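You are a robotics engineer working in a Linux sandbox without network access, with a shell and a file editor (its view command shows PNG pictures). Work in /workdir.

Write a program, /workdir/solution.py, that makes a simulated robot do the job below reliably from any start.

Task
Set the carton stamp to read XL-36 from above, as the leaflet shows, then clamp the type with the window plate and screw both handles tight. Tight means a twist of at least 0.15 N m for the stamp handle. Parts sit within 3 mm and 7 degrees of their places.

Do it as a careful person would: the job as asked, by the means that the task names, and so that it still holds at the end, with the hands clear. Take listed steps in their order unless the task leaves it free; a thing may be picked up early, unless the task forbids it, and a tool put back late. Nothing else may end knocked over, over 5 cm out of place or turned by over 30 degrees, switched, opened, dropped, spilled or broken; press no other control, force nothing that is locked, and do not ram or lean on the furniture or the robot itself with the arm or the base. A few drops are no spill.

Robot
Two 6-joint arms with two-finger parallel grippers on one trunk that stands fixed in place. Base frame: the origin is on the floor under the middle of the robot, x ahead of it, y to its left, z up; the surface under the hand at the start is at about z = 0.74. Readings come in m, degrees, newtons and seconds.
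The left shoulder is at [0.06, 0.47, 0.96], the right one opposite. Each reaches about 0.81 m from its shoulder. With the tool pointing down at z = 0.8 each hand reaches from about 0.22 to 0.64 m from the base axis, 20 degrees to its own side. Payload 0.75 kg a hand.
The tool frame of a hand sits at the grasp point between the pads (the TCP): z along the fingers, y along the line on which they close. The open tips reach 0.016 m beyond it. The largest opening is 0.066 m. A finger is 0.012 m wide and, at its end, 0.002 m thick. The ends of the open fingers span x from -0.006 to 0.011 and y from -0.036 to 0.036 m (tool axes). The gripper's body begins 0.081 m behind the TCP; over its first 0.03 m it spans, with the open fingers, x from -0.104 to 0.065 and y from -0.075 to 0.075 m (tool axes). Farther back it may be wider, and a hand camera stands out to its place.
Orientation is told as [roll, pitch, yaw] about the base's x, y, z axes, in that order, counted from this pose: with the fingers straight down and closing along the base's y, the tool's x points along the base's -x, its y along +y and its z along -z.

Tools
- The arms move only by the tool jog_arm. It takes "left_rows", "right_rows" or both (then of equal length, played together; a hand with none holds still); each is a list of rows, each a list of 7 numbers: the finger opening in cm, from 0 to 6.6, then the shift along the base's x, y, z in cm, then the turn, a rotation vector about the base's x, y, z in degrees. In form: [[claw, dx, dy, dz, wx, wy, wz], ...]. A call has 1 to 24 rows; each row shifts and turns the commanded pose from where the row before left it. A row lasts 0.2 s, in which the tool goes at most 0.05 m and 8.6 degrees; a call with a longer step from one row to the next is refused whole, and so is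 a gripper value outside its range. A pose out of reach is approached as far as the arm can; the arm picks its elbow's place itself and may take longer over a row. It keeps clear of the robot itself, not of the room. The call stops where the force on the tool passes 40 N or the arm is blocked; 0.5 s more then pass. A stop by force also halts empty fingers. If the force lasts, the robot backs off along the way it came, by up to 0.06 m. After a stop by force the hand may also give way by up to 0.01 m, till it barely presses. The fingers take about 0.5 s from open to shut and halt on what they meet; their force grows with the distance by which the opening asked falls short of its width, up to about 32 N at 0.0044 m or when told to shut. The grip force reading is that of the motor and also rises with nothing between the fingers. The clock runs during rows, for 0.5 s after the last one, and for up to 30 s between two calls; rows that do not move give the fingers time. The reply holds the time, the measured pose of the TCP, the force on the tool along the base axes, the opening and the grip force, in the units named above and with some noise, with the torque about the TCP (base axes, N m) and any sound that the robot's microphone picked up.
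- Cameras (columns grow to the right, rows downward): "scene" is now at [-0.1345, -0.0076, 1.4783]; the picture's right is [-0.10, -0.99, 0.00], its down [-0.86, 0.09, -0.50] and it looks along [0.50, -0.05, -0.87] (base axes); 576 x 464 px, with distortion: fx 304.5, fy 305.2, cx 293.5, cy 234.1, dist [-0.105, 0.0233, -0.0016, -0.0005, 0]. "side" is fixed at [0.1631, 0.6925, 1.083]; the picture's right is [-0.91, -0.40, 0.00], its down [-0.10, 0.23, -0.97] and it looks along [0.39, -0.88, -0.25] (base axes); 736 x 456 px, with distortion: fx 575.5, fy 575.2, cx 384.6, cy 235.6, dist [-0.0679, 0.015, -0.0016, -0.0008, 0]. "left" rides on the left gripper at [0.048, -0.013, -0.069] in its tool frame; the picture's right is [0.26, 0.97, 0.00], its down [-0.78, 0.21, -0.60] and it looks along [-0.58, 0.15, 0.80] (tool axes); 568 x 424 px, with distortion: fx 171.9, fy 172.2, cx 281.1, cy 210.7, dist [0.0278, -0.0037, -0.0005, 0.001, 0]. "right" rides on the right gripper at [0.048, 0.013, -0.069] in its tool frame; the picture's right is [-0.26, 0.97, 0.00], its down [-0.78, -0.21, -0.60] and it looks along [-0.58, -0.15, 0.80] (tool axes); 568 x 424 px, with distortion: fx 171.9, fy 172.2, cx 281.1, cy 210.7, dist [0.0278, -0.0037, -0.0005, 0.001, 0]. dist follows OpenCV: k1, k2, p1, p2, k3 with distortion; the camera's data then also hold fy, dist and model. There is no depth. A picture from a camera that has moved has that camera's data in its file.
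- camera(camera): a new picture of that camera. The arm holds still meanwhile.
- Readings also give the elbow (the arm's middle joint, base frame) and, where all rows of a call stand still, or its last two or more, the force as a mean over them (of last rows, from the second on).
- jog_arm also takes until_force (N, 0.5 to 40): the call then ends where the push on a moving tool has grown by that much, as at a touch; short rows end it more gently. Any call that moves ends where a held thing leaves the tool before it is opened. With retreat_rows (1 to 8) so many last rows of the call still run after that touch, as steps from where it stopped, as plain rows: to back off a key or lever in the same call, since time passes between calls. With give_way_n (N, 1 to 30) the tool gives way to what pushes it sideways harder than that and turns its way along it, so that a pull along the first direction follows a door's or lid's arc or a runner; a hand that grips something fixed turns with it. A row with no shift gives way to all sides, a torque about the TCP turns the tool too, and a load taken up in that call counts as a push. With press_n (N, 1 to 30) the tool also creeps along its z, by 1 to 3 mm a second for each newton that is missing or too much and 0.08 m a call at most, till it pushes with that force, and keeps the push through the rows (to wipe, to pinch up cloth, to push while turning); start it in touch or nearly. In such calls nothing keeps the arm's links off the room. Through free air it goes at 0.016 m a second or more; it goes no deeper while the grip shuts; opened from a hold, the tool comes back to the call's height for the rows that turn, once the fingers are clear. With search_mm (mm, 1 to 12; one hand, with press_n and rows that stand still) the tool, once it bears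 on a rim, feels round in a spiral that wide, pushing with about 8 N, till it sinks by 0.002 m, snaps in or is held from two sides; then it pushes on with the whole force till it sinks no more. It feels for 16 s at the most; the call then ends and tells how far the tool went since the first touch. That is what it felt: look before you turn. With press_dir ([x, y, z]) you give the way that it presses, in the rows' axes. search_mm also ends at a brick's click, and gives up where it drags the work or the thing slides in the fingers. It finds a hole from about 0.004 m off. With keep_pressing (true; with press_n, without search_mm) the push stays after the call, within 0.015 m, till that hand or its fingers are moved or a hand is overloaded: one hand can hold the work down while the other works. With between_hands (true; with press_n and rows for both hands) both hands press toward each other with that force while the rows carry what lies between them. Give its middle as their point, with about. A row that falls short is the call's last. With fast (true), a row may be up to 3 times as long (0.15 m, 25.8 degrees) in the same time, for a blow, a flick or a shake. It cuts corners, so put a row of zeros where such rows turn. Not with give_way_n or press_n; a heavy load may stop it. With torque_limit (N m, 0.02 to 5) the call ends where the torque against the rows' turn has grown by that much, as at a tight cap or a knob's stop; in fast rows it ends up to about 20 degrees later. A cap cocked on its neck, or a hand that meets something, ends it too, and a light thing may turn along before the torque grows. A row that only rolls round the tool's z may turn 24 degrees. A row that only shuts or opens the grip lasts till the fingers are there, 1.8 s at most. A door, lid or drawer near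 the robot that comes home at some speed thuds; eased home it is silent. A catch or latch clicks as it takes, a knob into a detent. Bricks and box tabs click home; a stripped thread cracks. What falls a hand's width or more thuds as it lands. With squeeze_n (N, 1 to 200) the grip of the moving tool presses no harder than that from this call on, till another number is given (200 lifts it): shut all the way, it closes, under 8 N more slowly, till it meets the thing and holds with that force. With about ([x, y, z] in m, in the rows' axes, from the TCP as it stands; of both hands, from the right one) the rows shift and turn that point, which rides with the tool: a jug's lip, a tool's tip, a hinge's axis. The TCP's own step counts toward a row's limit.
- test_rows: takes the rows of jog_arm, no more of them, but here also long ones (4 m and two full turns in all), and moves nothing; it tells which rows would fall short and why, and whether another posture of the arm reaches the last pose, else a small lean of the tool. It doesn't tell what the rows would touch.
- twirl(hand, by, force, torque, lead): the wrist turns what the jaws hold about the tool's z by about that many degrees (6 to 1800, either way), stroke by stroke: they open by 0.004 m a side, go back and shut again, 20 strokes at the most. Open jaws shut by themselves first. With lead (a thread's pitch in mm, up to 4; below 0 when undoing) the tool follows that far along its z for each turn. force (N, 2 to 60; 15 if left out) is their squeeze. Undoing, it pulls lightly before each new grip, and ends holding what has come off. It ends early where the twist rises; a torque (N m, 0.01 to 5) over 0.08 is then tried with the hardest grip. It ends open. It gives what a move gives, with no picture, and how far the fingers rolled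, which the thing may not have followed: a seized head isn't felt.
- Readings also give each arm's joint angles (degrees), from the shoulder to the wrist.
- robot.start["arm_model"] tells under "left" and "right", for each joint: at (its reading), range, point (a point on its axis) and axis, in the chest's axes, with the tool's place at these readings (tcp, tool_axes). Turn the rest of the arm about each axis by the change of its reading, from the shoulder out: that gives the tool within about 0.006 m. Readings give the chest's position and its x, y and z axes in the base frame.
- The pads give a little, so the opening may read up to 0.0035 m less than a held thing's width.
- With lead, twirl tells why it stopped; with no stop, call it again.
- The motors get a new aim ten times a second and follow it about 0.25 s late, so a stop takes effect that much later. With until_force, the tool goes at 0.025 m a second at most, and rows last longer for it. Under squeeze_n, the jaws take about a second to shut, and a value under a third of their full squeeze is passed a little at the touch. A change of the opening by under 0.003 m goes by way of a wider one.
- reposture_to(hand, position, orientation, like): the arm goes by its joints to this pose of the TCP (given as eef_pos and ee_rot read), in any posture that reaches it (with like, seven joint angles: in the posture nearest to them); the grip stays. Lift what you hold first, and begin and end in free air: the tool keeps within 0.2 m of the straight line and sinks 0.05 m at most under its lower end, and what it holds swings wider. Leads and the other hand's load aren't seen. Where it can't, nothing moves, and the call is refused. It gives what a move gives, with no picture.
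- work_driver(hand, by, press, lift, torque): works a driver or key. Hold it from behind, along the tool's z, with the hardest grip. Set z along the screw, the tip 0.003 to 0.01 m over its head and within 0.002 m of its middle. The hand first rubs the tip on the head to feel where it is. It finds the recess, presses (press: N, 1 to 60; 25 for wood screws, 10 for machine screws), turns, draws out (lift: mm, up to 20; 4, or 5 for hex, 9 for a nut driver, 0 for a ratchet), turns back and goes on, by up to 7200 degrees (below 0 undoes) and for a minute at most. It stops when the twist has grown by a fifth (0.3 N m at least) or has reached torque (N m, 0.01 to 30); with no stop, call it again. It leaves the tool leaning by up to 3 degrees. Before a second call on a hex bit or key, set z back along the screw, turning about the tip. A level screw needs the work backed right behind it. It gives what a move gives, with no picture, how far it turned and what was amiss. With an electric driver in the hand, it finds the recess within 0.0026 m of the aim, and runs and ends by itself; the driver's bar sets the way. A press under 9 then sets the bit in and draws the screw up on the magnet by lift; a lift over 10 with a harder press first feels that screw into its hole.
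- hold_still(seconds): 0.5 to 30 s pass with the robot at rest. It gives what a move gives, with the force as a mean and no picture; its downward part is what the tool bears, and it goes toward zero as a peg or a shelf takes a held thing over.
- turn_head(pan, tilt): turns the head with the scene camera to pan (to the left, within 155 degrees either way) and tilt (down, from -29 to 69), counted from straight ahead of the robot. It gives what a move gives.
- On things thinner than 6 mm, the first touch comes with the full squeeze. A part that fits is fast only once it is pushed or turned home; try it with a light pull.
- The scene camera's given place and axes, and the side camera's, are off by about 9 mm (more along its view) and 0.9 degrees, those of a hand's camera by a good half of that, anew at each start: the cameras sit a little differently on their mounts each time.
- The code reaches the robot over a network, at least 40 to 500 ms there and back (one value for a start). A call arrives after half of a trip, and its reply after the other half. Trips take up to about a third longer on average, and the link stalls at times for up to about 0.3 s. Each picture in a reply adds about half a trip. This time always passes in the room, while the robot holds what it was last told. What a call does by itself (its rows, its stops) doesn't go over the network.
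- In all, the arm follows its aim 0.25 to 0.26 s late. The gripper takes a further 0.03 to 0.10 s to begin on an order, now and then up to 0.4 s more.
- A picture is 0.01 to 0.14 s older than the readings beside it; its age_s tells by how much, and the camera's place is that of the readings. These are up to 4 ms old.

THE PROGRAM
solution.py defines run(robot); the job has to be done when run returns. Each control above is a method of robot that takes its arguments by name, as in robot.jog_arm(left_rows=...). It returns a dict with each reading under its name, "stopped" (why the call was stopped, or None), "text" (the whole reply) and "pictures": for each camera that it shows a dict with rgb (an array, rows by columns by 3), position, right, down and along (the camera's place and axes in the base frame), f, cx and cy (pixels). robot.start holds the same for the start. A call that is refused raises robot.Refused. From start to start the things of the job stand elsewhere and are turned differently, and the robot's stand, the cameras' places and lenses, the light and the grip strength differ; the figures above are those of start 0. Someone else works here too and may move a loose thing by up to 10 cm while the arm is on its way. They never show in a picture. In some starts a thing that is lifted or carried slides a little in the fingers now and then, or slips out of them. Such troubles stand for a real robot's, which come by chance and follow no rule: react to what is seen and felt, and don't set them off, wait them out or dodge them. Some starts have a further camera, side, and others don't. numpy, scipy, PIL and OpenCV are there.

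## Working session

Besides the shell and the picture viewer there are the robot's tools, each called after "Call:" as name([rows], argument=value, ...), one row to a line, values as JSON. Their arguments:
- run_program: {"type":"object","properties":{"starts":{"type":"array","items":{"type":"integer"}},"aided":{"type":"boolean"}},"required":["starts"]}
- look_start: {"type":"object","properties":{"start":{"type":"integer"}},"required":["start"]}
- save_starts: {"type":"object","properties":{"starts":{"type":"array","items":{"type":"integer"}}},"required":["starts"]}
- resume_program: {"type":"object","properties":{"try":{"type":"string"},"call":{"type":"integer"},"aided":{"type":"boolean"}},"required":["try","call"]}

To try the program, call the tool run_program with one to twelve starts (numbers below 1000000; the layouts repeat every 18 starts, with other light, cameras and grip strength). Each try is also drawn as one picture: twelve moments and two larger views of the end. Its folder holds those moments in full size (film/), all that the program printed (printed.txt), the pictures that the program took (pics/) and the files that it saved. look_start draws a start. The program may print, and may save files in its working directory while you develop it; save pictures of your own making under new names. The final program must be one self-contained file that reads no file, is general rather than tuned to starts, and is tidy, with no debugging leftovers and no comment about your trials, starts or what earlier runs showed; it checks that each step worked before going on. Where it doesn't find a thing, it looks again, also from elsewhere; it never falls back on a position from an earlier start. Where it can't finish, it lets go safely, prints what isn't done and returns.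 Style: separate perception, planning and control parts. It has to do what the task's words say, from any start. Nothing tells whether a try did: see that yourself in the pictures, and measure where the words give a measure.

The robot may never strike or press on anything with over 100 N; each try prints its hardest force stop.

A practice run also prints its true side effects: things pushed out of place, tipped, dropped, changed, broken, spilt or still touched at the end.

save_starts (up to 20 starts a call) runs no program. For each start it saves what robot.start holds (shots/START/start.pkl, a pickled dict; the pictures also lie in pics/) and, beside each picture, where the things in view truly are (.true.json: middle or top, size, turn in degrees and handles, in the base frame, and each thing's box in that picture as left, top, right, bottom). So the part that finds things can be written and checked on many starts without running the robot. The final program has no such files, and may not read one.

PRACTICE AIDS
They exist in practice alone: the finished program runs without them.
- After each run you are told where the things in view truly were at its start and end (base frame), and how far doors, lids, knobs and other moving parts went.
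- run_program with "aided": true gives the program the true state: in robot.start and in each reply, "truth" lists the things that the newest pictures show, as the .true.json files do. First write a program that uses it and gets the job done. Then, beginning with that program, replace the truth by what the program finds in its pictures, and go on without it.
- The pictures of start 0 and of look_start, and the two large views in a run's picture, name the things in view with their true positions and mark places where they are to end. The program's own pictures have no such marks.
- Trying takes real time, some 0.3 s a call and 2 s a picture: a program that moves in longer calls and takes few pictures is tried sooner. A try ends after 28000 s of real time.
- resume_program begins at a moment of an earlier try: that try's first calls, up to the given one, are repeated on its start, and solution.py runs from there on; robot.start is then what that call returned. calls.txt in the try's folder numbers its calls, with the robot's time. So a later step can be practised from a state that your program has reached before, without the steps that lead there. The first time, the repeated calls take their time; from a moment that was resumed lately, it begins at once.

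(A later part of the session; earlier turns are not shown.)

```bash
cd /workdir && cat src/a_base.py src/b_models.py
```

```text
"""Sets the carton stamp to XL-36, lays the window plate on it and screws both handles tight.

Lengths are in metres and angles in radians. Poses are 4x4 matrices, in the board frame unless
said otherwise: its origin lies on the board under the middle of the stamp frame, x points away
from the robot, y to the left and z up.
"""
import itertools
from functools import partial

import cv2
import numpy as np
from scipy.spatial import ConvexHull
from scipy.spatial.transform import Rotation

MM = 1e-3
DEG = np.pi / 180
X, Y, Z = np.eye(3)
NO_POINTS = np.zeros((0, 3))


class Trouble(Exception):
    """An action went wrong; it may be tried again."""


class Lost(Exception):
    """Something cannot be found, although all places have been searched."""


# ======================================================================================
# Geometry
# ======================================================================================

def unit(vectors):
    return vectors / (np.linalg.norm(vectors, axis=-1, keepdims=True) + 1e-12)


def wrap(angle):
    return (angle + np.pi) % (2 * np.pi) - np.pi


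def shift(vector):
    """Pure translation, for one vector or many."""
    vector = np.asarray(vector, float)
    pose = np.tile(np.eye(4), vector.shape[:-1] + (1, 1))
    pose[..., :3, 3] = vector
    return pose


def spin(axis, angle):
    """Pure rotation about a unit axis, for one angle or many."""
    angle = np.asarray(angle, float)[..., None, None]
    cross = np.zeros((4, 4))
    cross[:3, :3] = [[0, -axis[2], axis[1]], [axis[2], 0, -axis[0]], [-axis[1], axis[0], 0]]
    return np.eye(4) + np.sin(angle) * cross + (1 - np.cos(angle)) * (cross @ cross)


def invert(pose):
    result = np.zeros_like(pose)
    result[..., :3, :3] = np.swapaxes(pose[..., :3, :3], -1, -2)
    result[..., :3, 3] = -(result[..., :3, :3] @ pose[..., :3, 3:])[..., 0]
    result[..., 3, 3] = 1
    return result


def turn_of(pose):
    """The rotation of a pose alone."""
    return shift(-pose[:3, 3]) @ pose


def levelled(pose):
    """The pose with its yaw and its place in the plane z = 0 alone."""
    return shift(pose[:3, 3] * (1, 1, 0)) @ spin(Z, np.arctan2(pose[1, 0], pose[0, 0]))


def carry(pose, points):
    """The points, taken along by one pose or by each of many."""
    if pose.ndim == 2:
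        return points @ pose[:3, :3].T + pose[:3, 3]
    return points @ np.swapaxes(pose[..., :3, :3], -1, -2) + pose[..., None, :3, 3]


def nudge(pose, step, pivot=None):
    """The pose, shifted by step[:3] and turned by step[3:] about a pivot or its own origin."""
    pivot = pose[:3, 3] if pivot is None else pivot
    motion = np.eye(4)
    motion[:3, :3] = cv2.Rodrigues(np.array(step[3:], float))[0]
    motion[:3, 3] = pivot + step[:3] - motion[:3, :3] @ pivot
    return motion @ pose


def gap(goal, pose, pivot=None):
    """The step for which nudge() takes the pose to the goal."""
    pivot = pose[:3, 3] if pivot is None else pivot
    motion = goal @ invert(pose)
    return np.r_[carry(motion, pivot) - pivot, Rotation.from_matrix(motion[:3, :3]).as_rotvec()]


def spreads(position, angle):
    """Six spreads from one or three in millimetres and one or three in degrees."""
    return np.r_[np.ones(3) * position * MM, np.ones(3) * angle * DEG]


def box(xs, ys, zs):
    """Corners of a box whose bounds are given in millimetres."""
    return np.array(list(itertools.product(xs, ys, zs)), float) * MM


def post(rings, sides=8):
    """Corners of an upright post with these (radius, height) rings, given in millimetres."""
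    return np.array([(radius * np.cos(angle), radius * np.sin(angle), height) for radius, height in rings
                     for angle in np.arange(sides) * 2 * np.pi / sides]) * MM


def upright(axis):
    """The shortest rotation that points an axis straight up."""
    axis = unit(np.array(axis, float))
    return spin(unit(np.cross(axis, Z) + 1e-6 * X), np.arccos(axis[2]))


def solids_of(pieces):
    """The bounding planes of convex pieces, twelve to a piece."""
    faces = [np.unique(ConvexHull(piece).equations.round(7), axis=0) for piece in pieces]
    return np.array([np.resize(planes, (12, 4)) for planes in faces])


def skin_of(pieces, spacing):
    """Points spread over the faces of convex pieces, one to a cell of the given size."""
    points = list(pieces)
    for piece in pieces:
        for triangle in piece[ConvexHull(piece).simplices]:
            count = int(np.linalg.norm(triangle - np.roll(triangle, 1, 0), axis=1).max() / spacing) + 1
            shares = [(a, b, count - a - b) for a in range(count + 1) for b in range(count + 1 - a)]
            points.append(np.array(shares) / count @ triangle)
    points = np.vstack(points)
    kept = np.unique(np.round(points / spacing), axis=0, return_index=True)[1]
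    return np.unique(np.vstack(list(pieces) + [points[kept]]), axis=0)


def distances(solids, points):
    """A lower bound of each point's distance from each solid; negative inside."""
    heights = points @ solids[..., :3].reshape(-1, 3).T + solids[..., 3].ravel()
    return heights.reshape(points.shape[:-1] + solids.shape[:2]).max(-1)


def screened(solids, eye, points, reach=1.0):
    """Whether a solid lies on the line of sight from the eye to each point."""
    if not len(solids) or not len(points):
        return np.zeros(len(points), bool)
    at_eye = (solids[..., :3] @ eye + solids[..., 3] + 0.3 * MM).astype(np.float32)
    slopes = (points - eye) @ solids[..., :3].reshape(-1, 3).T + 1e-12
    slopes = slopes.astype(np.float32).reshape((len(points),) + solids.shape[:2])
    crossings = -at_eye / slopes
    enter = np.where(slopes < 0, crossings, 0).max(-1)
    leave = np.where(slopes > 0, crossings, reach).min(-1)
    return (enter < np.minimum(leave, reach)).any(-1)


def placed(solids, pose, margin=0.0):
    """The solids in a pose, grown by a margin."""
    return solids @ invert(pose) - (0, 0, 0, margin)
# ======================================================================================
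# Models: the arms, the board and the parts
# ======================================================================================

TABLE_HEIGHT = 0.74
BOARD_THICKNESS = 11 * MM
BOARD_X, BOARD_Y = (-140, 180), (-245, 245)
FRAME_TOP, SLOT_LENGTH = 18 * MM, 94.5 * MM
TYPE_TOP = 32 * MM
PLATE_TOP = 37 * MM
STUD_TOP, STUD_Y = 49 * MM, 70 * MM
THREAD_START, THREAD_PITCH = 43 * MM, 1 * MM
HANDLE_HEIGHT, BULB_HEIGHT, BULB_RADIUS = 49 * MM, 33 * MM, 16 * MM
WIDEST_OPENING = 66 * MM
HALO = 2.5 * MM
EMPTY_SOCKETS = [(-65, 205, 20.3), (15, 205, 18), (95, 205, 19), (-65, -140, 12.7), (-65, -205, 22)]
SPARE_TYPES = [(-65, 140, 16.8), (15, 140, 23.4), (95, 140, 25)]


class Chain:
    """One arm's nominal kinematics, from its shoulder to the tool."""

    UPPER = np.array([0.05955, 0, 0.3])
    FOREARM, WRIST = 0.3, 0.19974
    LEAST_BEND = 11.5 * DEG
    MASSES = [(1, 0.79, (0.043, 0, 0.216)), (2, 0.32, (0, 0, 0.105)), (3, 0.41, (0, 0, 0.252)),
              (4, 0.115, (0, 0, 0.047)), (5, 0.42, (-0.034, 0, 0.095)), (5, 0.17, (0, 0, 0.15))]

    def __init__(self, sign):
        self.sign = sign
        self.axes = [sign * Z, Y, Y, sign * Z, Y, sign * Z]
        self.links = shift([0 * Z, 0 * Z, self.UPPER, 0 * Z, self.FOREARM * Z, 0 * Z])

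    def frames(self, joints):
        """The frame of each joint and, last, that of the tool."""
        frames, frame = [], np.eye(4)
        for link, axis, angle in zip(self.links, self.axes, np.moveaxis(joints, -1, 0)):
            frame = frame @ link @ spin(axis, angle)
            frames.append(frame)
        return frames + [frame @ shift(self.WRIST * Z)]

    def tool(self, joints):
        return self.frames(joints)[-1]

    def joints(self, tool):
        """Joint angles with the elbow up and never quite straight; the wrist may fall short."""
        wrist = tool[..., :3, 3] - self.WRIST * tool[..., :3, 2]
        upper, crook = np.linalg.norm(self.UPPER), np.arctan2(self.UPPER[0], self.UPPER[2])
        cosine = ((wrist ** 2).sum(-1) - upper ** 2 - self.FOREARM ** 2) / (2 * upper * self.FOREARM)
        bend = np.arccos(np.clip(cosine, -1, np.cos(self.LEAST_BEND)))
        waist = np.arctan2(wrist[..., 1], wrist[..., 0])
        lean = (np.arctan2(np.hypot(wrist[..., 0], wrist[..., 1]), wrist[..., 2])
                - np.arctan2(self.FOREARM * np.sin(bend), upper + self.FOREARM * np.cos(bend)))
        rest = spin(Y, -lean - bend) @ spin(Z, -waist) @ tool
        return np.stack([self.sign * waist, lean - crook, bend + crook,
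                         self.sign * np.arctan2(rest[..., 1, 2], rest[..., 0, 2]),
                         np.arccos(np.clip(rest[..., 2, 2], -1, 1)),
                         self.sign * np.arctan2(rest[..., 2, 1], -rest[..., 2, 0])], -1)

    def jacobian(self, joints, point, base=np.eye(4)):
        """How each joint shifts a point of the tool and turns the tool."""
        frames = base @ np.array(self.frames(joints))
        axes = np.array([frame[:3, :3] @ axis for frame, axis in zip(frames, self.axes)])
        return np.c_[np.cross(axes, carry(frames[-1], point) - frames[:6, :3, 3]), axes].T

    def loads(self, joints):
        """The torque of the arm's own weight on each joint."""
        frames = self.frames(joints)
        torques = np.zeros(np.shape(joints))
        for link, mass, centre in self.MASSES:
            place = frames[link][..., :3, :3] @ np.array(centre) + frames[link][..., :3, 3]
            for joint in range(link + 1):
                axis = frames[joint][..., :3, :3] @ self.axes[joint]
                lever = place - frames[joint][..., :3, 3]
                torques[..., joint] -= 9.81 * mass * (axis[..., 0] * lever[..., 1]
                                                      - axis[..., 1] * lever[..., 0])
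        return torques


class Outline:
    """Points on the edges of a thing, with the step to the next one and the brighter side."""

    def __init__(self, points, steps, brighter=None):
        self.points, self.steps = points, steps
        self.brighter = np.zeros_like(points) if brighter is None else brighter

    @classmethod
    def along(cls, segments, spacing, brighter=None):
        points, steps, owners = [], [], []
        for index, (start, end) in enumerate(np.array(segments, float)):
            count = max(1, round(np.linalg.norm(end - start) / spacing))
            points.extend(start + np.outer(np.arange(count) + 0.5, end - start) / count)
            steps.extend([(end - start) / count] * count)
            owners.extend([index] * count)
        return cls(np.array(points), np.array(steps),
                   None if brighter is None else np.array(brighter)[owners])

    def __getitem__(self, chosen):
        return Outline(self.points[chosen], self.steps[chosen], self.brighter[chosen])

    def carried(self, pose):
        return Outline(carry(pose, self.points), self.steps @ pose[:3, :3].T, self.brighter @ pose[:3, :3].T)

    def __add__(self, other):
        return Outline(np.vstack([self.points, other.points]), np.vstack([self.steps, other.steps]),
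                       np.vstack([self.brighter, other.brighter]))


def ring(xs, ys, z):
    """The four sides of a level rectangle, given in millimetres."""
    corners = box(xs, ys, [z])[[0, 1, 3, 2]]
    return list(zip(corners, np.roll(corners, 1, axis=0)))


def uprights(xs, ys, zs):
    return list(box(xs, ys, zs).reshape(4, 2, 3))


def walls(outer_x, outer_y, inner_x, inner_y, zs):
    """The four boxes that make a rectangular rim."""
    return [box((outer_x[0], inner_x[0]), outer_y, zs), box((inner_x[1], outer_x[1]), outer_y, zs),
            box(outer_x, (outer_y[0], inner_y[0]), zs), box(outer_x, (inner_y[1], outer_y[1]), zs)]


def both(half, middle=0):
    return middle - half, middle + half


class Hand:
    """The shape of a hand in its tool frame."""

    SECTIONS = [((-1.5, 9.5), (0, 2.6), 15.5), ((-16, 17.5), (0, 19.5), -25),
                ((-25, 28), (0, 31), -48), ((-20, 22), (0, 31), -78)]
    TIP = np.array([4, 0, 15.5]) * MM

    def __init__(self, sign):
        sections = [box(xs, ys, [z]) for xs, ys, z in self.SECTIONS]
        self.finger = [np.vstack(pair) for pair in zip(sections, sections[1:])]
        body = [box(both(18), both(75), (-92, -81)), box(both(32), both(75), (-103, -92)),
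                box((30, 68), both(14, 13 * sign), (-100, -68)),
                box((-115, -30), both(24), (-137, -95)), box((-35, 30), both(35), (-230, -100))]
        finger = np.vstack([skin_of(self.finger[:1], 5 * MM), skin_of(self.finger[1:], 10 * MM)])
        body = skin_of(body, 16 * MM)
        self._skin = np.vstack([finger, finger * (1, -1, 1), body])
        self._sides = np.outer(np.repeat([0.5, -0.5, 0], [len(finger), len(finger), len(body)]), Y)
        self.margins = np.interp(self._skin[:, 2], [-0.08, -0.02, 0.01], [7 * MM, 2 * MM, 0])
        self.extremes = ConvexHull(self._skin[:, ::2]).vertices

    def skin(self, opening):
        return self._skin + opening * self._sides

    def in_sight(self, opening):
        """The pieces that the hand's own camera sees: the fingers and their rail."""
        pieces = [piece + opening / 2 * Y for piece in self.finger]
        return pieces + [piece * (1, -1, 1) for piece in pieces] + [box((-40, -5), both(80), (-100, -75))]


class Fingertips:
    """The edges of the empty fingers that a hand's camera sees against the background."""

    solids = ()

    def __init__(self, opening):
        far, near, outer, far_root, outer_root = np.array(
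            [(-1.1, 0, 15.5), (9.3, 0, 15.5), (8.4, 2.6, 15.5), (-13.3, 3.3, -18),
             (15.6, 16.6, -18)]) * MM + opening / 2 * Y
        segments = np.array([(far, near), (near, outer), (far, far_root), (outer, outer_root)])
        brighter = np.array([Z, Z, -X - Y, X + Y])
        mirror = (1, -1, 1)
        self.edges = Outline.along(np.vstack([segments, segments * mirror]), 1.2 * MM,
                                   np.vstack([brighter, brighter * mirror]))

    def outline(self, eye):
        return self.edges


def rim_edges(sides, outside, spacing):
    """The outline of a rectangle round the origin, brighter outside it (1) or inside (-1)."""
    return Outline.along(sides, spacing, [outside * unit((start + end) * (1, 1, 0)) for start, end in sides])


class Frame:
    """The blue frame of the stamp, with its slot and its two studs. It stands loose on the board."""

    OUTER, SLOT = (both(27), both(90)), (both(10.5), both(47.2))

    def __init__(self):
        self.pieces = (walls(*self.OUTER, *self.SLOT, (0, 18))
                       + [post([(3.2, 18), (3.2, 49)]) + y * Y for y in both(STUD_Y)])
        self.solids = self.bulk = solids_of(self.pieces)
        self.mouth = box(*self.SLOT, [18])
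        self.edges, self.faces = prism_edges(self.OUTER[0], [(90, 2), (90, 18), (-90, 18), (-90, 2)], 3 * MM)
        self.slot_edges = rim_edges(ring(*self.SLOT, 18), 1, 3 * MM)

    def outline(self, eye):
        return silhouette(self.edges, self.faces, eye) + self.slot_edges

    @classmethod
    def covers(cls, points):
        """Whether each point, given in the frame's own axes, is over its blue top."""
        outer, slot = ((abs(points[..., :2]) < np.array(sides)[:, 1] * MM).all(-1)
                       for sides in (cls.OUTER, cls.SLOT))
        return outer & ~slot


class Board:
    """The board with everything that is fixed to it."""

    def __init__(self):
        rests = [((85, 155), both(5, y)) for y in (-17, -123)]
        rims = [(both(15, x), both(width / 2 + 5, y), both(11, x), both(width / 2 + 1, y))
                for x, y, width in EMPTY_SOCKETS + SPARE_TYPES]
        spares = [box(both(half, x), both(width / 2, y), zs)
                  for x, y, width in SPARE_TYPES for half, zs in ((10, (0, 18)), (16, (18, 32)))]
        sides = [np.vstack([side, np.array(side) - BOARD_THICKNESS * Z]) for side in ring(BOARD_X, BOARD_Y, 0)]
        leaflet = np.vstack([box((192, 420), both(255), [-11]), box((322, 420), both(255), [270])])
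        self.rests = [box(*rest, (0, 10)) for rest in rests]
        self.lookalikes = spares + [leaflet]
        self.wooden = sides + [box(*rim[:2], (0, 8.3)) for rim in rims] + self.rests
        self.solids = self.bulk = solids_of([box(BOARD_X, BOARD_Y, (-30, 0))] + self.rests + spares
                                            + [piece for rim in rims for piece in walls(*rim, (0, 8.3))])
        self.surroundings = solids_of([leaflet, box(both(900), both(900), (-90, -11))])
        wooden = ([side for rest in rests for side in ring(*rest, 10)]
                  + [side for rim in rims for side in ring(*rim[2:], 8.3) + ring(*rim[:2], 8.3)])
        self.edges = Outline.along(wooden, 5 * MM) + rim_edges(ring(BOARD_X, BOARD_Y, 0), -1, 5 * MM)

    def outline(self, eye):
        return self.edges

    @staticmethod
    def covers(points, margin=0.0):
        x, y = points[..., 0], points[..., 1]
        return ((x > BOARD_X[0] * MM - margin) & (x < BOARD_X[1] * MM + margin)
                & (abs(y) < BOARD_Y[1] * MM + margin))

    @staticmethod
    def near(points):
        """Whether each point is over the part of the table on which loose things may lie."""
        return (points[..., 0] > -0.33) & (points[..., 0] < 0.26) & (abs(points[..., 1]) < 0.55)

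    @classmethod
    def ground(cls, points):
        """The height of the board or of the table under each point."""
        return np.where(cls.covers(points), 0.0, -BOARD_THICKNESS)


class Unglared:
    """A shape without the top of its outline when seen at a glancing angle, at which glare may hide it."""

    def __init__(self, shape):
        self.shape, self.solids, self.top = shape, shape.solids, shape.corners[:, 2].max()

    def outline(self, eye):
        outline = self.shape.outline(eye)
        glancing = -0.1 < unit(eye - self.top * Z)[2] < 0.5
        return outline[outline.points[:, 2] < 0.9 * self.top] if glancing else outline


class Assembly:
    """Some (shape, pose) members, taken as one thing; its riders only hide parts of it."""

    def __init__(self, members, riders=()):
        self.members = members
        self.solids = np.concatenate([placed(shape.solids, pose) for shape, pose in members]
                                     + [placed(shape.solids, pose, HALO) for shape, pose in riders])

    def outline(self, eye):
        first, *others = [shape.outline(carry(invert(pose), eye)).carried(pose) for shape, pose in self.members]
        return sum(others, first)


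class Landmarks(Assembly):
    """The board together with the frame in a given pose on it."""

    def __init__(self, frame):
        super().__init__([(BOARD, np.eye(4)), (FRAME, frame)])
        self.frame = frame

    def support(self, points):
        """The height of the ground, the frame or the plate's rests under each point."""
        heights = np.where(FRAME.covers(carry(invert(self.frame), points)), FRAME_TOP, BOARD.ground(points))
        for rest in BOARD.rests:
            over = ((points[..., :2] > rest[0, :2]) & (points[..., :2] < rest[-1, :2])).all(-1)
            heights = np.where(over, rest[-1, 2], heights)
        return heights

    def colour_chart(self):
        """Points on and round the board, and how warm the colour at each of them is."""
        around = np.mgrid[-0.2:0.19:0.014, -0.31:0.31:0.014, 0:1].reshape(3, -1).T
        around = around[(abs(carry(invert(self.frame), around)[:, :2]) > (0.045, 0.11)).any(1)]
        close = np.mgrid[-0.045:0.046:0.006, -0.108:0.11:0.006, 0.017:1].reshape(3, -1).T
        return (np.vstack([around, carry(self.frame, close)]),
                np.r_[BOARD.covers(around), np.where(FRAME.covers(close), -2.0, 1.0)])


class Shape:
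    """A kind of loose part, in its own frame: z is up and 0 at its foot when it is in its place.

    Its grips are (closing axis, point between the pads, width, how far the fingertips pass it).
    """

    strokes = ()

    def __init__(self, name, colour, pieces, ups, grips, turns):
        self.name, self.colour, self.pieces, self.grips, self.turns = name, colour, pieces, grips, turns
        self.corners = np.vstack(pieces)
        self.centre = (self.corners.min(0) + self.corners.max(0)) / 2
        self.solids = self.bulk = solids_of([piece[::len(piece) // 16 or 1] for piece in pieces])
        self.skin = skin_of(pieces, 6 * MM)
        self.rests = [self.resting(upright(up), np.zeros(3)) for up in ups]
        self.yaws = [np.arange(0, 360 / len(turns) if up is Z else 360, 12) * DEG for up in ups]

    def resting(self, turn, spot):
        """The pose with this turn that has its middle over the spot and its lowest point level with it."""
        middle, lowest = carry(turn, self.centre), carry(turn, self.corners)[:, 2].min()
        return shift(spot - (middle[0], middle[1], lowest)) @ turn


class Type(Shape):
    """A T-shaped type with a white sign on its head; it reads along x."""

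    STROKE = 3.6 * MM

    def __init__(self, name, width, strokes, turns=(0,)):
        xs = both(width / 2)
        head, stem, rubber = box(xs, both(16), (18, 32)), box(xs, both(10), (2, 18)), box(xs, both(8.7), (0, 2))
        aslant = [(0, side * np.sin(68 * DEG), np.cos(68 * DEG)) for side in (1, -1)]
        super().__init__(name, "dark", [head, stem, rubber], [Z, X, -X, *aslant, -Z],
                         [(Y, 23.5 * MM * Z, 32 * MM, 1 * MM), (X, 21 * MM * Z, width * MM, 4 * MM),
                          (Z, 16 * MM * Z, 32 * MM, 2 * MM)], turns)
        self.width, self.seen_pieces = width * MM, [head, stem]
        self.strokes = [np.c_[np.reshape(stroke, (-1, 2)) * MM, np.full(len(stroke) // 2, TYPE_TOP)]
                        for stroke in strokes]
        half = [(10, 2), (10, 18), (16, 18), (16, 32)]
        self.edges, self.faces = prism_edges(xs, half + [(-y, z) for y, z in half[::-1]], 1.2 * MM)
        self.sign = self._sign_outline()

    def _sign_outline(self):
        middle = Outline.along([pair for stroke in self.strokes for pair in zip(stroke, stroke[1:])], 0.4 * MM)
        ends = np.array([stroke[end] for stroke in self.strokes for end in (0, -1)])
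        across = unit(np.cross(middle.steps[1::3], Z))
        fan = spin(Z, np.arange(10) * 36 * DEG)[:, :3, 0]
        outward = np.vstack([across, -across, np.tile(fan, (len(ends), 1))])
        points = np.vstack([middle.points[1::3]] * 2 + [np.repeat(ends, 10, 0)]) + outward * self.STROKE / 2
        room = np.linalg.norm(points[:, None] - middle.points, axis=-1).min(1)
        return Outline(points, 1.2 * MM * np.cross(outward, Z), -outward)[room > 0.47 * self.STROKE]

    def outline(self, eye):
        edges = silhouette(self.edges, self.faces, eye)
        return edges + self.sign if unit(eye - TYPE_TOP * Z)[2] > 0.2 else edges


class Handle(Shape):
    """A pear-shaped wooden knob with a threaded hole in its foot."""

    PROFILE = [(10.45, 0), (10.35, 5), (10.8, 10), (12.35, 16), (16, 26.5), (16, 39.5), (12.8, 45.5), (6, 49)]
    CORE = [(9.6, 0), (10, 11), (14.9, 26.5), (14.9, 39.5), (12, 45.5)]

    def __init__(self):
        pieces = [post(rings, 16) for rings in zip(self.PROFILE, self.PROFILE[1:])]
        super().__init__("handle", "orange", pieces, [Z, (np.sin(78 * DEG), 0, np.cos(78 * DEG)), X],
                         [(Y, BULB_HEIGHT * Z, 2 * BULB_RADIUS, 8 * MM)], np.arange(24) * 15 * DEG)
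        self.seen_pieces = pieces
        self.solids = solids_of([post(rings) for rings in zip(self.CORE, self.CORE[1:])])
        corners = np.array([(0, 0)] + self.PROFILE + [(0, 49)]) * MM
        normals = unit(np.diff(corners, axis=0)[:, ::-1] * (1, -1))
        rows = [(start + share * (end - start), normal)
                for start, end, normal in zip(corners[1:-2], corners[2:], normals[1:])
                for share in np.arange(0.75 * MM, np.linalg.norm(end - start), 1.5 * MM) / np.linalg.norm(end - start)]
        self.flanks = np.array(rows)
        self.creases = np.array(list(zip(corners[1:-1], normals, normals[1:])))

    def outline(self, eye):
        def turned(profile, angles):
            return np.stack([profile[..., 0] * np.cos(angles), profile[..., 0] * np.sin(angles),
                             profile[..., 1] + 0 * angles], -1)

        angles = np.arange(48)[:, None] * 7.5 * DEG
        points, below, above = (turned(self.creases[:, part], angles).reshape(-1, 3) for part in range(3))
        creases = silhouette(Outline(points, np.cross(Z, points) * 7.5 * DEG), np.stack([below, above], 1), eye)
        places, normals = self.flanks[:, 0], self.flanks[:, 1]
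        cosine = (((places - (0, eye[2])) * normals).sum(1) / (normals[:, 0] * np.hypot(*eye[:2]) + 1e-9))
        places, normals, half = places[abs(cosine) < 1], normals[abs(cosine) < 1], np.arccos(cosine[abs(cosine) < 1])
        angles = np.arctan2(eye[1], eye[0]) + np.array([half, -half])
        flanks = [turned(part, angles).reshape(-1, 3) for part in (places, normals[:, ::-1] * (-1.5 * MM, 1.5 * MM))]
        return creases + Outline(*flanks)


class Plate(Shape):
    """The window plate, with a hole for a stud at either end."""

    def __init__(self):
        outer, window = (both(21), both(85)), (both(11.8), both(47.15))
        grips = [(Y, np.array([0, end * 66.1, height]) * MM, 37.8 * MM, 2.5 * MM)
                 for end in (1, -1) for height in (2.5, 5)]
        grips += [(X, np.array([0, y, 5]) * MM, 42 * MM, 2.5 * MM) for y in (-40, 0, 40)]
        super().__init__("plate", "grey", walls(*outer, *window, (0, 5)), [Z], grips, (0, np.pi))
        self.seen_pieces = self.pieces
        holes = [post([(3.7, 5)], 12) + y * Y for y in both(STUD_Y)]
        self.edges = Outline.along([side for rim in (outer, window) for z in (0, 5) for side in ring(*rim, z)]
                                   + [side for hole in holes for side in zip(hole, np.roll(hole, 1, 0))], 2 * MM)

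    def outline(self, eye):
        return self.edges


def prism_edges(xs, profile, spacing):
    """The edges of a prism along x, and the normals of the two faces at each of their points.

    Its profile is a counterclockwise list of (y, z); all measures are in millimetres.
    """
    ends = [np.array([(x, y, z) for y, z in profile]) * MM for x in xs]
    normals = unit(np.cross(np.roll(ends[0], -1, 0) - ends[0], X))
    sides = list(zip(*ends)) + [side for end in ends for side in zip(end, np.roll(end, -1, 0))]
    faces = list(zip(normals, np.roll(normals, 1, 0))) + [(normal, cap) for cap in (-X, X) for normal in normals]
    counts = [len(Outline.along([side], spacing).points) for side in sides]
    return Outline.along(sides, spacing), np.repeat(faces, counts, 0)


def silhouette(edges, faces, eye):
    """Those edges at which one face is turned to the eye and the other away."""
    return edges[np.einsum("pfi,pi->pf", faces, eye - edges.points).prod(1) < 0]


ROOM = solids_of([box((-400, 192), both(900), (600, 847))]
                 + [box((0, 1200), both(100, y), (600, 1600)) for y in both(740)])
BOARD, FRAME, PLATE, HANDLE = Board(), Frame(), Plate(), Handle()
TYPES = [
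    Type("X", 22, [(-7, 8, 7, -8), (-7, -8, 7, 8)], (0, np.pi)),
    Type("L", 18, [(-4.1, 8.1, -4.1, -7.9, 5, -7.9)]),
    Type("-", 12.7, [(-1.8, 0, 1.8, 0)], (0, np.pi)),
    Type("3", 18.9, [(-4.7, 5.4, -2.9, 7.3, 0, 8.1, 2.9, 7.3, 4.6, 4.8, 4, 2, 1.9, 0.5, -0.3, 0.2),
                     (-0.3, 0.2, 2.5, -0.2, 4.7, -2, 5.1, -4.5, 3.5, -7.1, 0, -8.1, -3.3, -7.2, -5.2, -5.2)]),
    Type("6", 20.3, [(3.9, 7.9, 1, 8, -2.4, 6.8, -5, 3.5, -6.2, -1, -6.1, -4, -4, -7, 0, -8, 4, -7, 6.2, -3.5,
                      5.2, 0, 2, 1.9, -1.5, 2, -4.7, 0.3, -6.1, -2.5)]),
]
SPARES = [
    Type("2", 16.8, [(-4.2, 4.2, -2.8, 7, 0, 8, 2.8, 7, 4.1, 3.8, 2.8, 0.2, -4.2, -8, 4.3, -8)]),
    Type("4", 23.4, [(3.8, -8.1, 3.8, 8.1, -7.5, -3.2, 7.5, -3.2)]),
    Type("M", 25, [(-8.7, -8, -8.7, 8, 0, -2.2, 8.7, 8, 8.7, -8)]),
]
```

```bash
cd /workdir && cat src/c_vision.py
```

```text
# ======================================================================================
# Perception: pictures, outline fitting and the calibration of the arms
# ======================================================================================

def sample(image, pixels):
    """The image at fractional pixels."""
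    flat = pixels.reshape(-1, 2).astype(np.float32)
    grid = np.resize(flat, (len(flat) // 512 + 1, 512, 2))
    values = cv2.remap(image, grid, None, cv2.INTER_LINEAR, borderMode=cv2.BORDER_REPLICATE)
    return values.reshape((-1,) + image.shape[2:])[:len(flat)].reshape(
        pixels.shape[:-1] + image.shape[2:])


def correlation(a, b):
    a, b = a - a.mean(), b - b.mean()
    return float((a * b).sum() / (np.sqrt((a * a).sum() * (b * b).sum()) + 1e-9))


class View:
    """A picture together with the lens and the pose of its camera."""

    def __init__(self, picture):
        self.image = np.asarray(picture["rgb"], np.float32)
        self.size = np.array(self.image.shape[1::-1])
        self.focal = np.array([picture["f"], picture.get("fy", picture["f"])])
        self.centre = np.array([picture["cx"], picture["cy"]])
        self.distortion = np.array(picture.get("dist", np.zeros(5)), float)
        left, _, right = np.linalg.svd(np.array([picture[key] for key in ("right", "down", "along")]))
        self.stated = shift(picture["position"])
        self.stated[:3, :3] = (left @ right).T
        self.pose = self.stated
        self.free = np.ones(self.image.shape[:2], np.uint8)
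        self.grey = self.image.mean(-1) + 5
        red, blue = self.image[..., 0], self.image[..., 2]
        self.warmth = cv2.GaussianBlur((red - blue) / (self.image.sum(-1) + 30), (0, 0), 1)

    @property
    def eye(self):
        return self.pose[:3, 3]

    def local(self, points):
        return (points - self.eye) @ self.pose[:3, :3]

    def lens(self, local):
        """Pixels of points given in the camera's frame."""
        depth = np.maximum(local[..., 2], 1e-3)
        x, y = local[..., 0] / depth, local[..., 1] / depth
        k1, k2, p1, p2, k3 = self.distortion
        square = np.minimum(x * x + y * y, 5.0)
        stretch = 1 + square * (k1 + square * (k2 + square * k3))
        return np.stack([x * stretch + 2 * p1 * x * y + p2 * (square + 2 * x * x),
                         y * stretch + 2 * p2 * x * y + p1 * (square + 2 * y * y)],
                        -1) * self.focal + self.centre

    def project(self, points):
        return self.lens(self.local(points))

    def shows(self, points, past_fingers=True):
        """Whether each point lies in the picture and, if asked, clear of the fingers."""
        local = self.local(points)
        pixels = self.lens(local)
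        inside = (local[..., 2] > 0.01) & ((pixels > 3) & (pixels < self.size - 4)).all(-1)
        index = np.clip(pixels + 0.5, 0, self.size - 1).astype(int)
        return inside & (self.free[index[..., 1], index[..., 0]] > 0) if past_fingers else inside

    def on_level(self, pixels, height):
        """Where the lines of sight through the pixels meet a level plane."""
        matrix = np.array([[self.focal[0], 0, self.centre[0]], [0, self.focal[1], self.centre[1]],
                           [0, 0, 1]])
        flat = cv2.undistortPoints(np.array(pixels, float, order="C").reshape(-1, 1, 2), matrix, self.distortion)
        rays = np.c_[flat[:, 0], np.ones(len(flat))] @ self.pose[:3, :3].T
        return self.eye + rays * ((height - self.eye[2]) / np.minimum(rays[:, 2:], -1e-3))

    def paint(self, mask, piece, rim):
        """Clears the mask where a convex piece, given in the camera's frame, is seen."""
        if (piece[:, 2] > 0).any():
            corners = cv2.convexHull(np.clip(self.lens(piece), -4000, 4000).round().astype(np.int32))
            cv2.fillConvexPoly(mask, corners, 0)
            cv2.polylines(mask, [corners], True, 0, 2 * rim + 1)

    def cover(self, pieces):
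        """Marks the pixels of the fingers, given in the camera's frame, as not free."""
        for piece in pieces:
            self.paint(self.free, piece, 2)

    def find_edges(self, points, steps, brighter, reach):
        """Looks across an expected outline for edges; gives their pixels, normals and weights."""
        pixels = self.project(points)
        along = self.project(points + steps / 2) - self.project(points - steps / 2)
        spacing = np.linalg.norm(along, axis=1)
        along = unit(along)
        normals = along[:, ::-1] * (-1, 1)
        polarity = np.sign(((self.project(points + brighter * 1e-4) - pixels) * normals).sum(1))
        offsets = np.arange(-reach - 1, reach + 1.01, 0.5)
        profiles = sample(self.image, pixels[:, None, None] + normals[:, None, None] * offsets[:, None, None]
                          + along[:, None, None] * np.array([[-0.8], [0], [0.8]])).mean(2)
        change = profiles[:, 2:] - profiles[:, :-2]
        contrast = np.where(polarity[:, None] == 0, np.linalg.norm(change, axis=-1),
                            change.sum(-1) * polarity[:, None] / np.sqrt(3))
        before, middle, after = contrast[:, :-2], contrast[:, 1:-1], contrast[:, 2:]
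        offsets = offsets[2:-2]
        merit = (np.clip(middle, 0, 60) * ((middle > before) & (middle >= after))
                 * np.exp(-0.5 * (offsets / (0.8 * reach)) ** 2))
        best = np.arange(len(points)), merit.argmax(1)
        bend = np.minimum(before[best] - 2 * middle[best] + after[best], -1e-6)
        found = offsets[best[1]] + np.clip(0.25 * (before[best] - after[best]) / bend, -0.5, 0.5)
        strength = np.clip((middle[best] - 4) / 20, 0, 1) * (merit[best] > 0)
        return pixels + normals * found[:, None], normals, strength, np.minimum(spacing / 3, 1)


class Fit:
    """A shape's pose, refined until its outline lies on the edges of some pictures.

    It is held to the likeliest pose, or else to its first one, by the spreads at the pivot.
    """

    PIXEL_NOISE = 0.6

    def __init__(self, shape, pose, views, spread, reaches, screens=(), pivot=None, likeliest=None):
        self.pose, self.start = pose, pose if likeliest is None else likeliest
        self.pivot = pose[:3, 3].copy() if pivot is None else pivot
        self.stiffness = np.diag(spread ** -2.0) if np.ndim(spread) == 1 else np.linalg.inv(spread)
        self.information = np.zeros((6, 6))
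        self.matched = self.expected = self.share = 0.0
        for reach in reaches:
            matches = [self._match(shape, view, reach, screens) for view in views]
            matches = [match for match in matches if match]
            if not matches:
                return
            for _ in range(3):
                self._improve(matches, reach)

    @property
    def merit(self):
        """By how much the outline that is found exceeds the outline that is missing."""
        return 2 * self.matched - self.expected

    def _match(self, shape, view, reach, screens):
        eye = carry(invert(self.pose), view.eye)
        outline = shape.outline(eye)
        outline = outline[view.shows(carry(self.pose, outline.points))]
        outline = outline[~screened(shape.solids, eye, outline.points)]
        outline = outline[~screened(screens, view.eye, carry(self.pose, outline.points))]
        if len(outline.points) < 6:
            return None
        rotation = self.pose[:3, :3].T
        return (view, outline.points) + view.find_edges(
            carry(self.pose, outline.points), outline.steps @ rotation, outline.brighter @ rotation, reach)

    def _improve(self, matches, reach):
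        information, pull = np.zeros((6, 6)), np.zeros(6)
        self.matched = self.expected = 0.0
        for view, points, edges, normals, strength, density in matches:
            points = carry(self.pose, points)
            local = view.local(points)
            misses = ((view.lens(local) - edges) * normals).sum(1)
            slope = normals * view.focal / local[:, 2:]
            slope = np.c_[slope, -(slope * local[:, :2]).sum(1) / local[:, 2]] @ view.pose[:3, :3].T
            slope = np.c_[slope, np.cross(points - self.pivot, slope)]
            weights = strength * density / (1 + (misses / (0.3 * reach)) ** 2) ** 2 / self.PIXEL_NOISE ** 2
            information += slope.T @ (slope * weights[:, None])
            pull += slope.T @ (weights * misses)
            self.matched += density[(abs(misses) < 0.8) & (strength > 0.2)].sum()
            self.expected += density.sum()
        pull += self.stiffness @ gap(self.pose, self.start, self.pivot)
        self.pose = nudge(self.pose, -np.linalg.solve(information + self.stiffness, pull), self.pivot)
        self.information, self.share = information, self.matched / self.expected


def align_by_colour(view, landmarks, doubt, count):
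    """Poses, within the doubt round that of a view, that put the board's colours into place."""
    points, warmth = landmarks.colour_chart()
    start, root, draws = view.pose, np.linalg.cholesky(doubt), np.random.default_rng(0)

    def disagreement(step):
        view.pose = nudge(start, root @ step)
        seen = view.shows(points)
        if seen.sum() < 50:
            return 1
        return 0.002 * step @ step - correlation(sample(view.warmth, view.project(points[seen])), warmth[seen])

    best = np.zeros((count, 6))
    for width in (1.3, 0.5, 0.2):
        steps = np.vstack([best, np.repeat(best, 300 // count, 0) + width * draws.normal(size=(300, 6))])
        best = np.array(sorted(steps, key=disagreement)[:count])
    view.pose = start
    return [nudge(start, root @ step) for step in best]


def spot_frame(view, xs, ys, height):
    """The level pose, within these bounds and at this height, that fits the frame's blue best."""
    cell = 3 * MM
    grid = np.moveaxis(np.mgrid[slice(*xs, cell), slice(*ys, cell), height + FRAME_TOP:1][..., 0], 0, -1)
    shown = view.shows(grid)
    plan = sample(view.warmth, view.project(grid))
    plan = np.where(shown, plan, plan[shown].mean() if shown.any() else 0).astype(np.float32)
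    patch = np.moveaxis(np.mgrid[-36:37, -36:37, 0:1][..., 0], 0, -1) * cell
    finds = []
    for yaw in np.arange(-75, 76, 3) * DEG:
        blue = FRAME.covers(carry(spin(Z, -yaw), patch))
        scores = cv2.matchTemplate(plan, -blue.astype(np.float32), cv2.TM_CCOEFF)
        row, column = np.unravel_index(scores.argmax(), scores.shape)
        finds.append((scores.max() / blue.sum(), yaw, tuple(grid[row + 36, column + 36])))
    _, yaw, middle = max(finds)
    return shift(middle - FRAME_TOP * Z) @ spin(Z, yaw)


def find_board(view):
    """The board's pose in the base frame, from a view that shows all of it; or None."""
    height = TABLE_HEIGHT + BOARD_THICKNESS
    guess = spot_frame(view, (0.15, 0.8), both(0.55), height)
    fit = Fit(Landmarks(np.eye(4)), guess, [view], spreads(15, (1, 1, 3)), (4, 3, 2, 1.5))
    if fit.share < 0.3 or fit.matched < 50:
        return None
    middle = view.on_level(view.project(fit.pose[:3, 3]), height)[0]
    return shift(middle) @ turn_of(levelled(fit.pose))


class Calibration:
    """Where a hand and its camera truly are, given what the arm's joints read.

    Its errors are the zeros of the six joints, the pose of the shoulder and that of the camera
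    on the hand. They are fitted to all camera poses that pictures of the board have given.
    """

    DOUBT = np.r_[np.array([1, 1, 1, 4, 4, 4]) * DEG, spreads((20, 20, 8), (0.6, 0.6, 1.5)), spreads(7, 0.5)]
    SCATTER = spreads(0.2, 0.04)

    def __init__(self, chain, shoulder, mount):
        self.chain, self.nominal_shoulder, self.nominal_mount = chain, shoulder, mount
        self.sightings, self.seen_mount = [], None
        self.covariance = np.diag(self.DOUBT ** 2)
        self._adopt(np.zeros(18))

    def _adopt(self, errors):
        self.errors, self.zeros = errors, errors[:6]
        self.shoulder = nudge(self.nominal_shoulder, errors[6:12])
        self.mount = nudge(self.nominal_mount, errors[12:])

    def tool(self, joints):
        return self.shoulder @ self.chain.tool(joints + self.zeros)

    def joints(self, tool):
        return self.chain.joints(invert(self.shoulder) @ tool) - self.zeros

    def jacobian(self, joints, point):
        return self.chain.jacobian(joints + self.zeros, point, self.shoulder)

    def _camera(self, joints):
        """The camera's pose and how it changes with each error."""
        tool = self.tool(joints)
        camera = tool @ self.mount
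        slope = np.zeros((6, 18))
        slope[:, :6] = self.jacobian(joints, self.mount[:3, 3])
        slope[:, 6:12] = np.eye(6)
        slope[:3, 9:12] = np.cross(np.eye(3), camera[:3, 3] - self.shoulder[:3, 3]).T
        slope[:3, 12:15] = slope[3:, 15:] = tool[:3, :3]
        return camera, slope

    def _refit(self):
        for _ in range(2):
            information = np.diag(self.DOUBT ** -2.0)
            pull = -information @ self.errors
            for joints, seen, weight in self.sightings:
                camera, slope = self._camera(joints)
                miss = gap(seen, camera)
                weight = weight / (1 + miss @ weight @ miss / 60) if len(self.sightings) > 3 else weight
                information += slope.T @ weight @ slope
                pull += slope.T @ weight @ miss
            if self.seen_mount:
                seen, weight = self.seen_mount
                information[12:, 12:] += weight
                pull[12:] += weight @ gap(seen, self.mount)
            self.covariance = np.linalg.inv(information)
            self._adopt(self.errors + self.covariance @ pull)

    def learn_mount(self, views, opening):
        """Finds the camera's pose on the hand from the edges of the empty fingers."""
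        fingers, contrast = Fingertips(opening), 0
        edges, shifts = fingers.edges[::3], np.mgrid[-17:18, -17:18, -17:18].reshape(3, -1).T * MM
        for view in views:
            view.pose = self.nominal_mount
            outside, inside = (sample(view.grey, view.project(edges.points + side * edges.brighter + shifts[:, None]))
                               for side in both(-0.8 * MM))
            contrast += np.clip(np.log(outside / inside), -0.2, 0.7).sum(1)
        fit = Fit(fingers, shift(shifts[contrast.argmax()]), views, spreads(7, 0.5), (3, 2, 1.5), (),
                  views[0].eye, np.eye(4))
        if fit.share > 0.7:
            self.seen_mount = invert(fit.pose) @ self.nominal_mount, blurred(fit.information, spreads(0.3, 0.3))
            self._refit()
        return self.seen_mount is not None

    def forget(self, joints):
        """Drops what was learnt from the picture taken in this posture."""
        self.sightings = [sighting for sighting in self.sightings if sighting[0] is not joints]
        self._refit()

    def _expect(self, view, joints):
        """Gives a view the pose that the joints tell; returns the doubt about it."""
        view.pose, slope = self._camera(joints)
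        return 2 * slope @ self.covariance @ slope.T + np.diag(spreads(1, 0.2) ** 2)

    def glance(self, view, joints, screens):
        """Gives a hand camera's view a pose that does not rest on where the frame is."""
        fit = Fit(BOARD, np.eye(4), [view], self._expect(view, joints) / 4, (3, 2, 1.5), screens, view.eye)
        if fit.share > 0.5:
            view.pose = invert(fit.pose) @ view.pose

    def locate(self, view, joints, landmarks, screens):
        """Gives a hand camera's view its true pose and learns from it; tells if that worked."""
        doubt = self._expect(view, joints)
        camera = view.pose
        fit = Fit(landmarks, np.eye(4), [view], doubt, (3, 3, 2, 1.5), screens, view.eye)
        if len(self.sightings) < 3 or (fit.share < 0.65 and fit.expected > 200):
            doubt = doubt + np.diag(spreads(4, 1) ** 2)
            fit = max([fit] + [Fit(landmarks, camera @ invert(guess), [view], 2 * doubt, (6, 4, 3, 3, 2, 1.5),
                                   screens, view.eye, np.eye(4))
                               for guess in [camera] + align_by_colour(view, landmarks, doubt, 10)],
                      key=lambda fit: fit.matched)
        if fit.share < 0.55 or fit.matched < (25 if len(self.sightings) > 2 else 120):
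            return False
        view.pose = invert(fit.pose) @ camera
        self.sightings.append((joints, view.pose, blurred(fit.information, self.SCATTER)))
        self._refit()
        return True


def blurred(information, scatter):
    """The information that is left when an independent scatter is added."""
    return information @ np.linalg.inv(np.eye(6) + np.diag(scatter ** 2) @ information)
```

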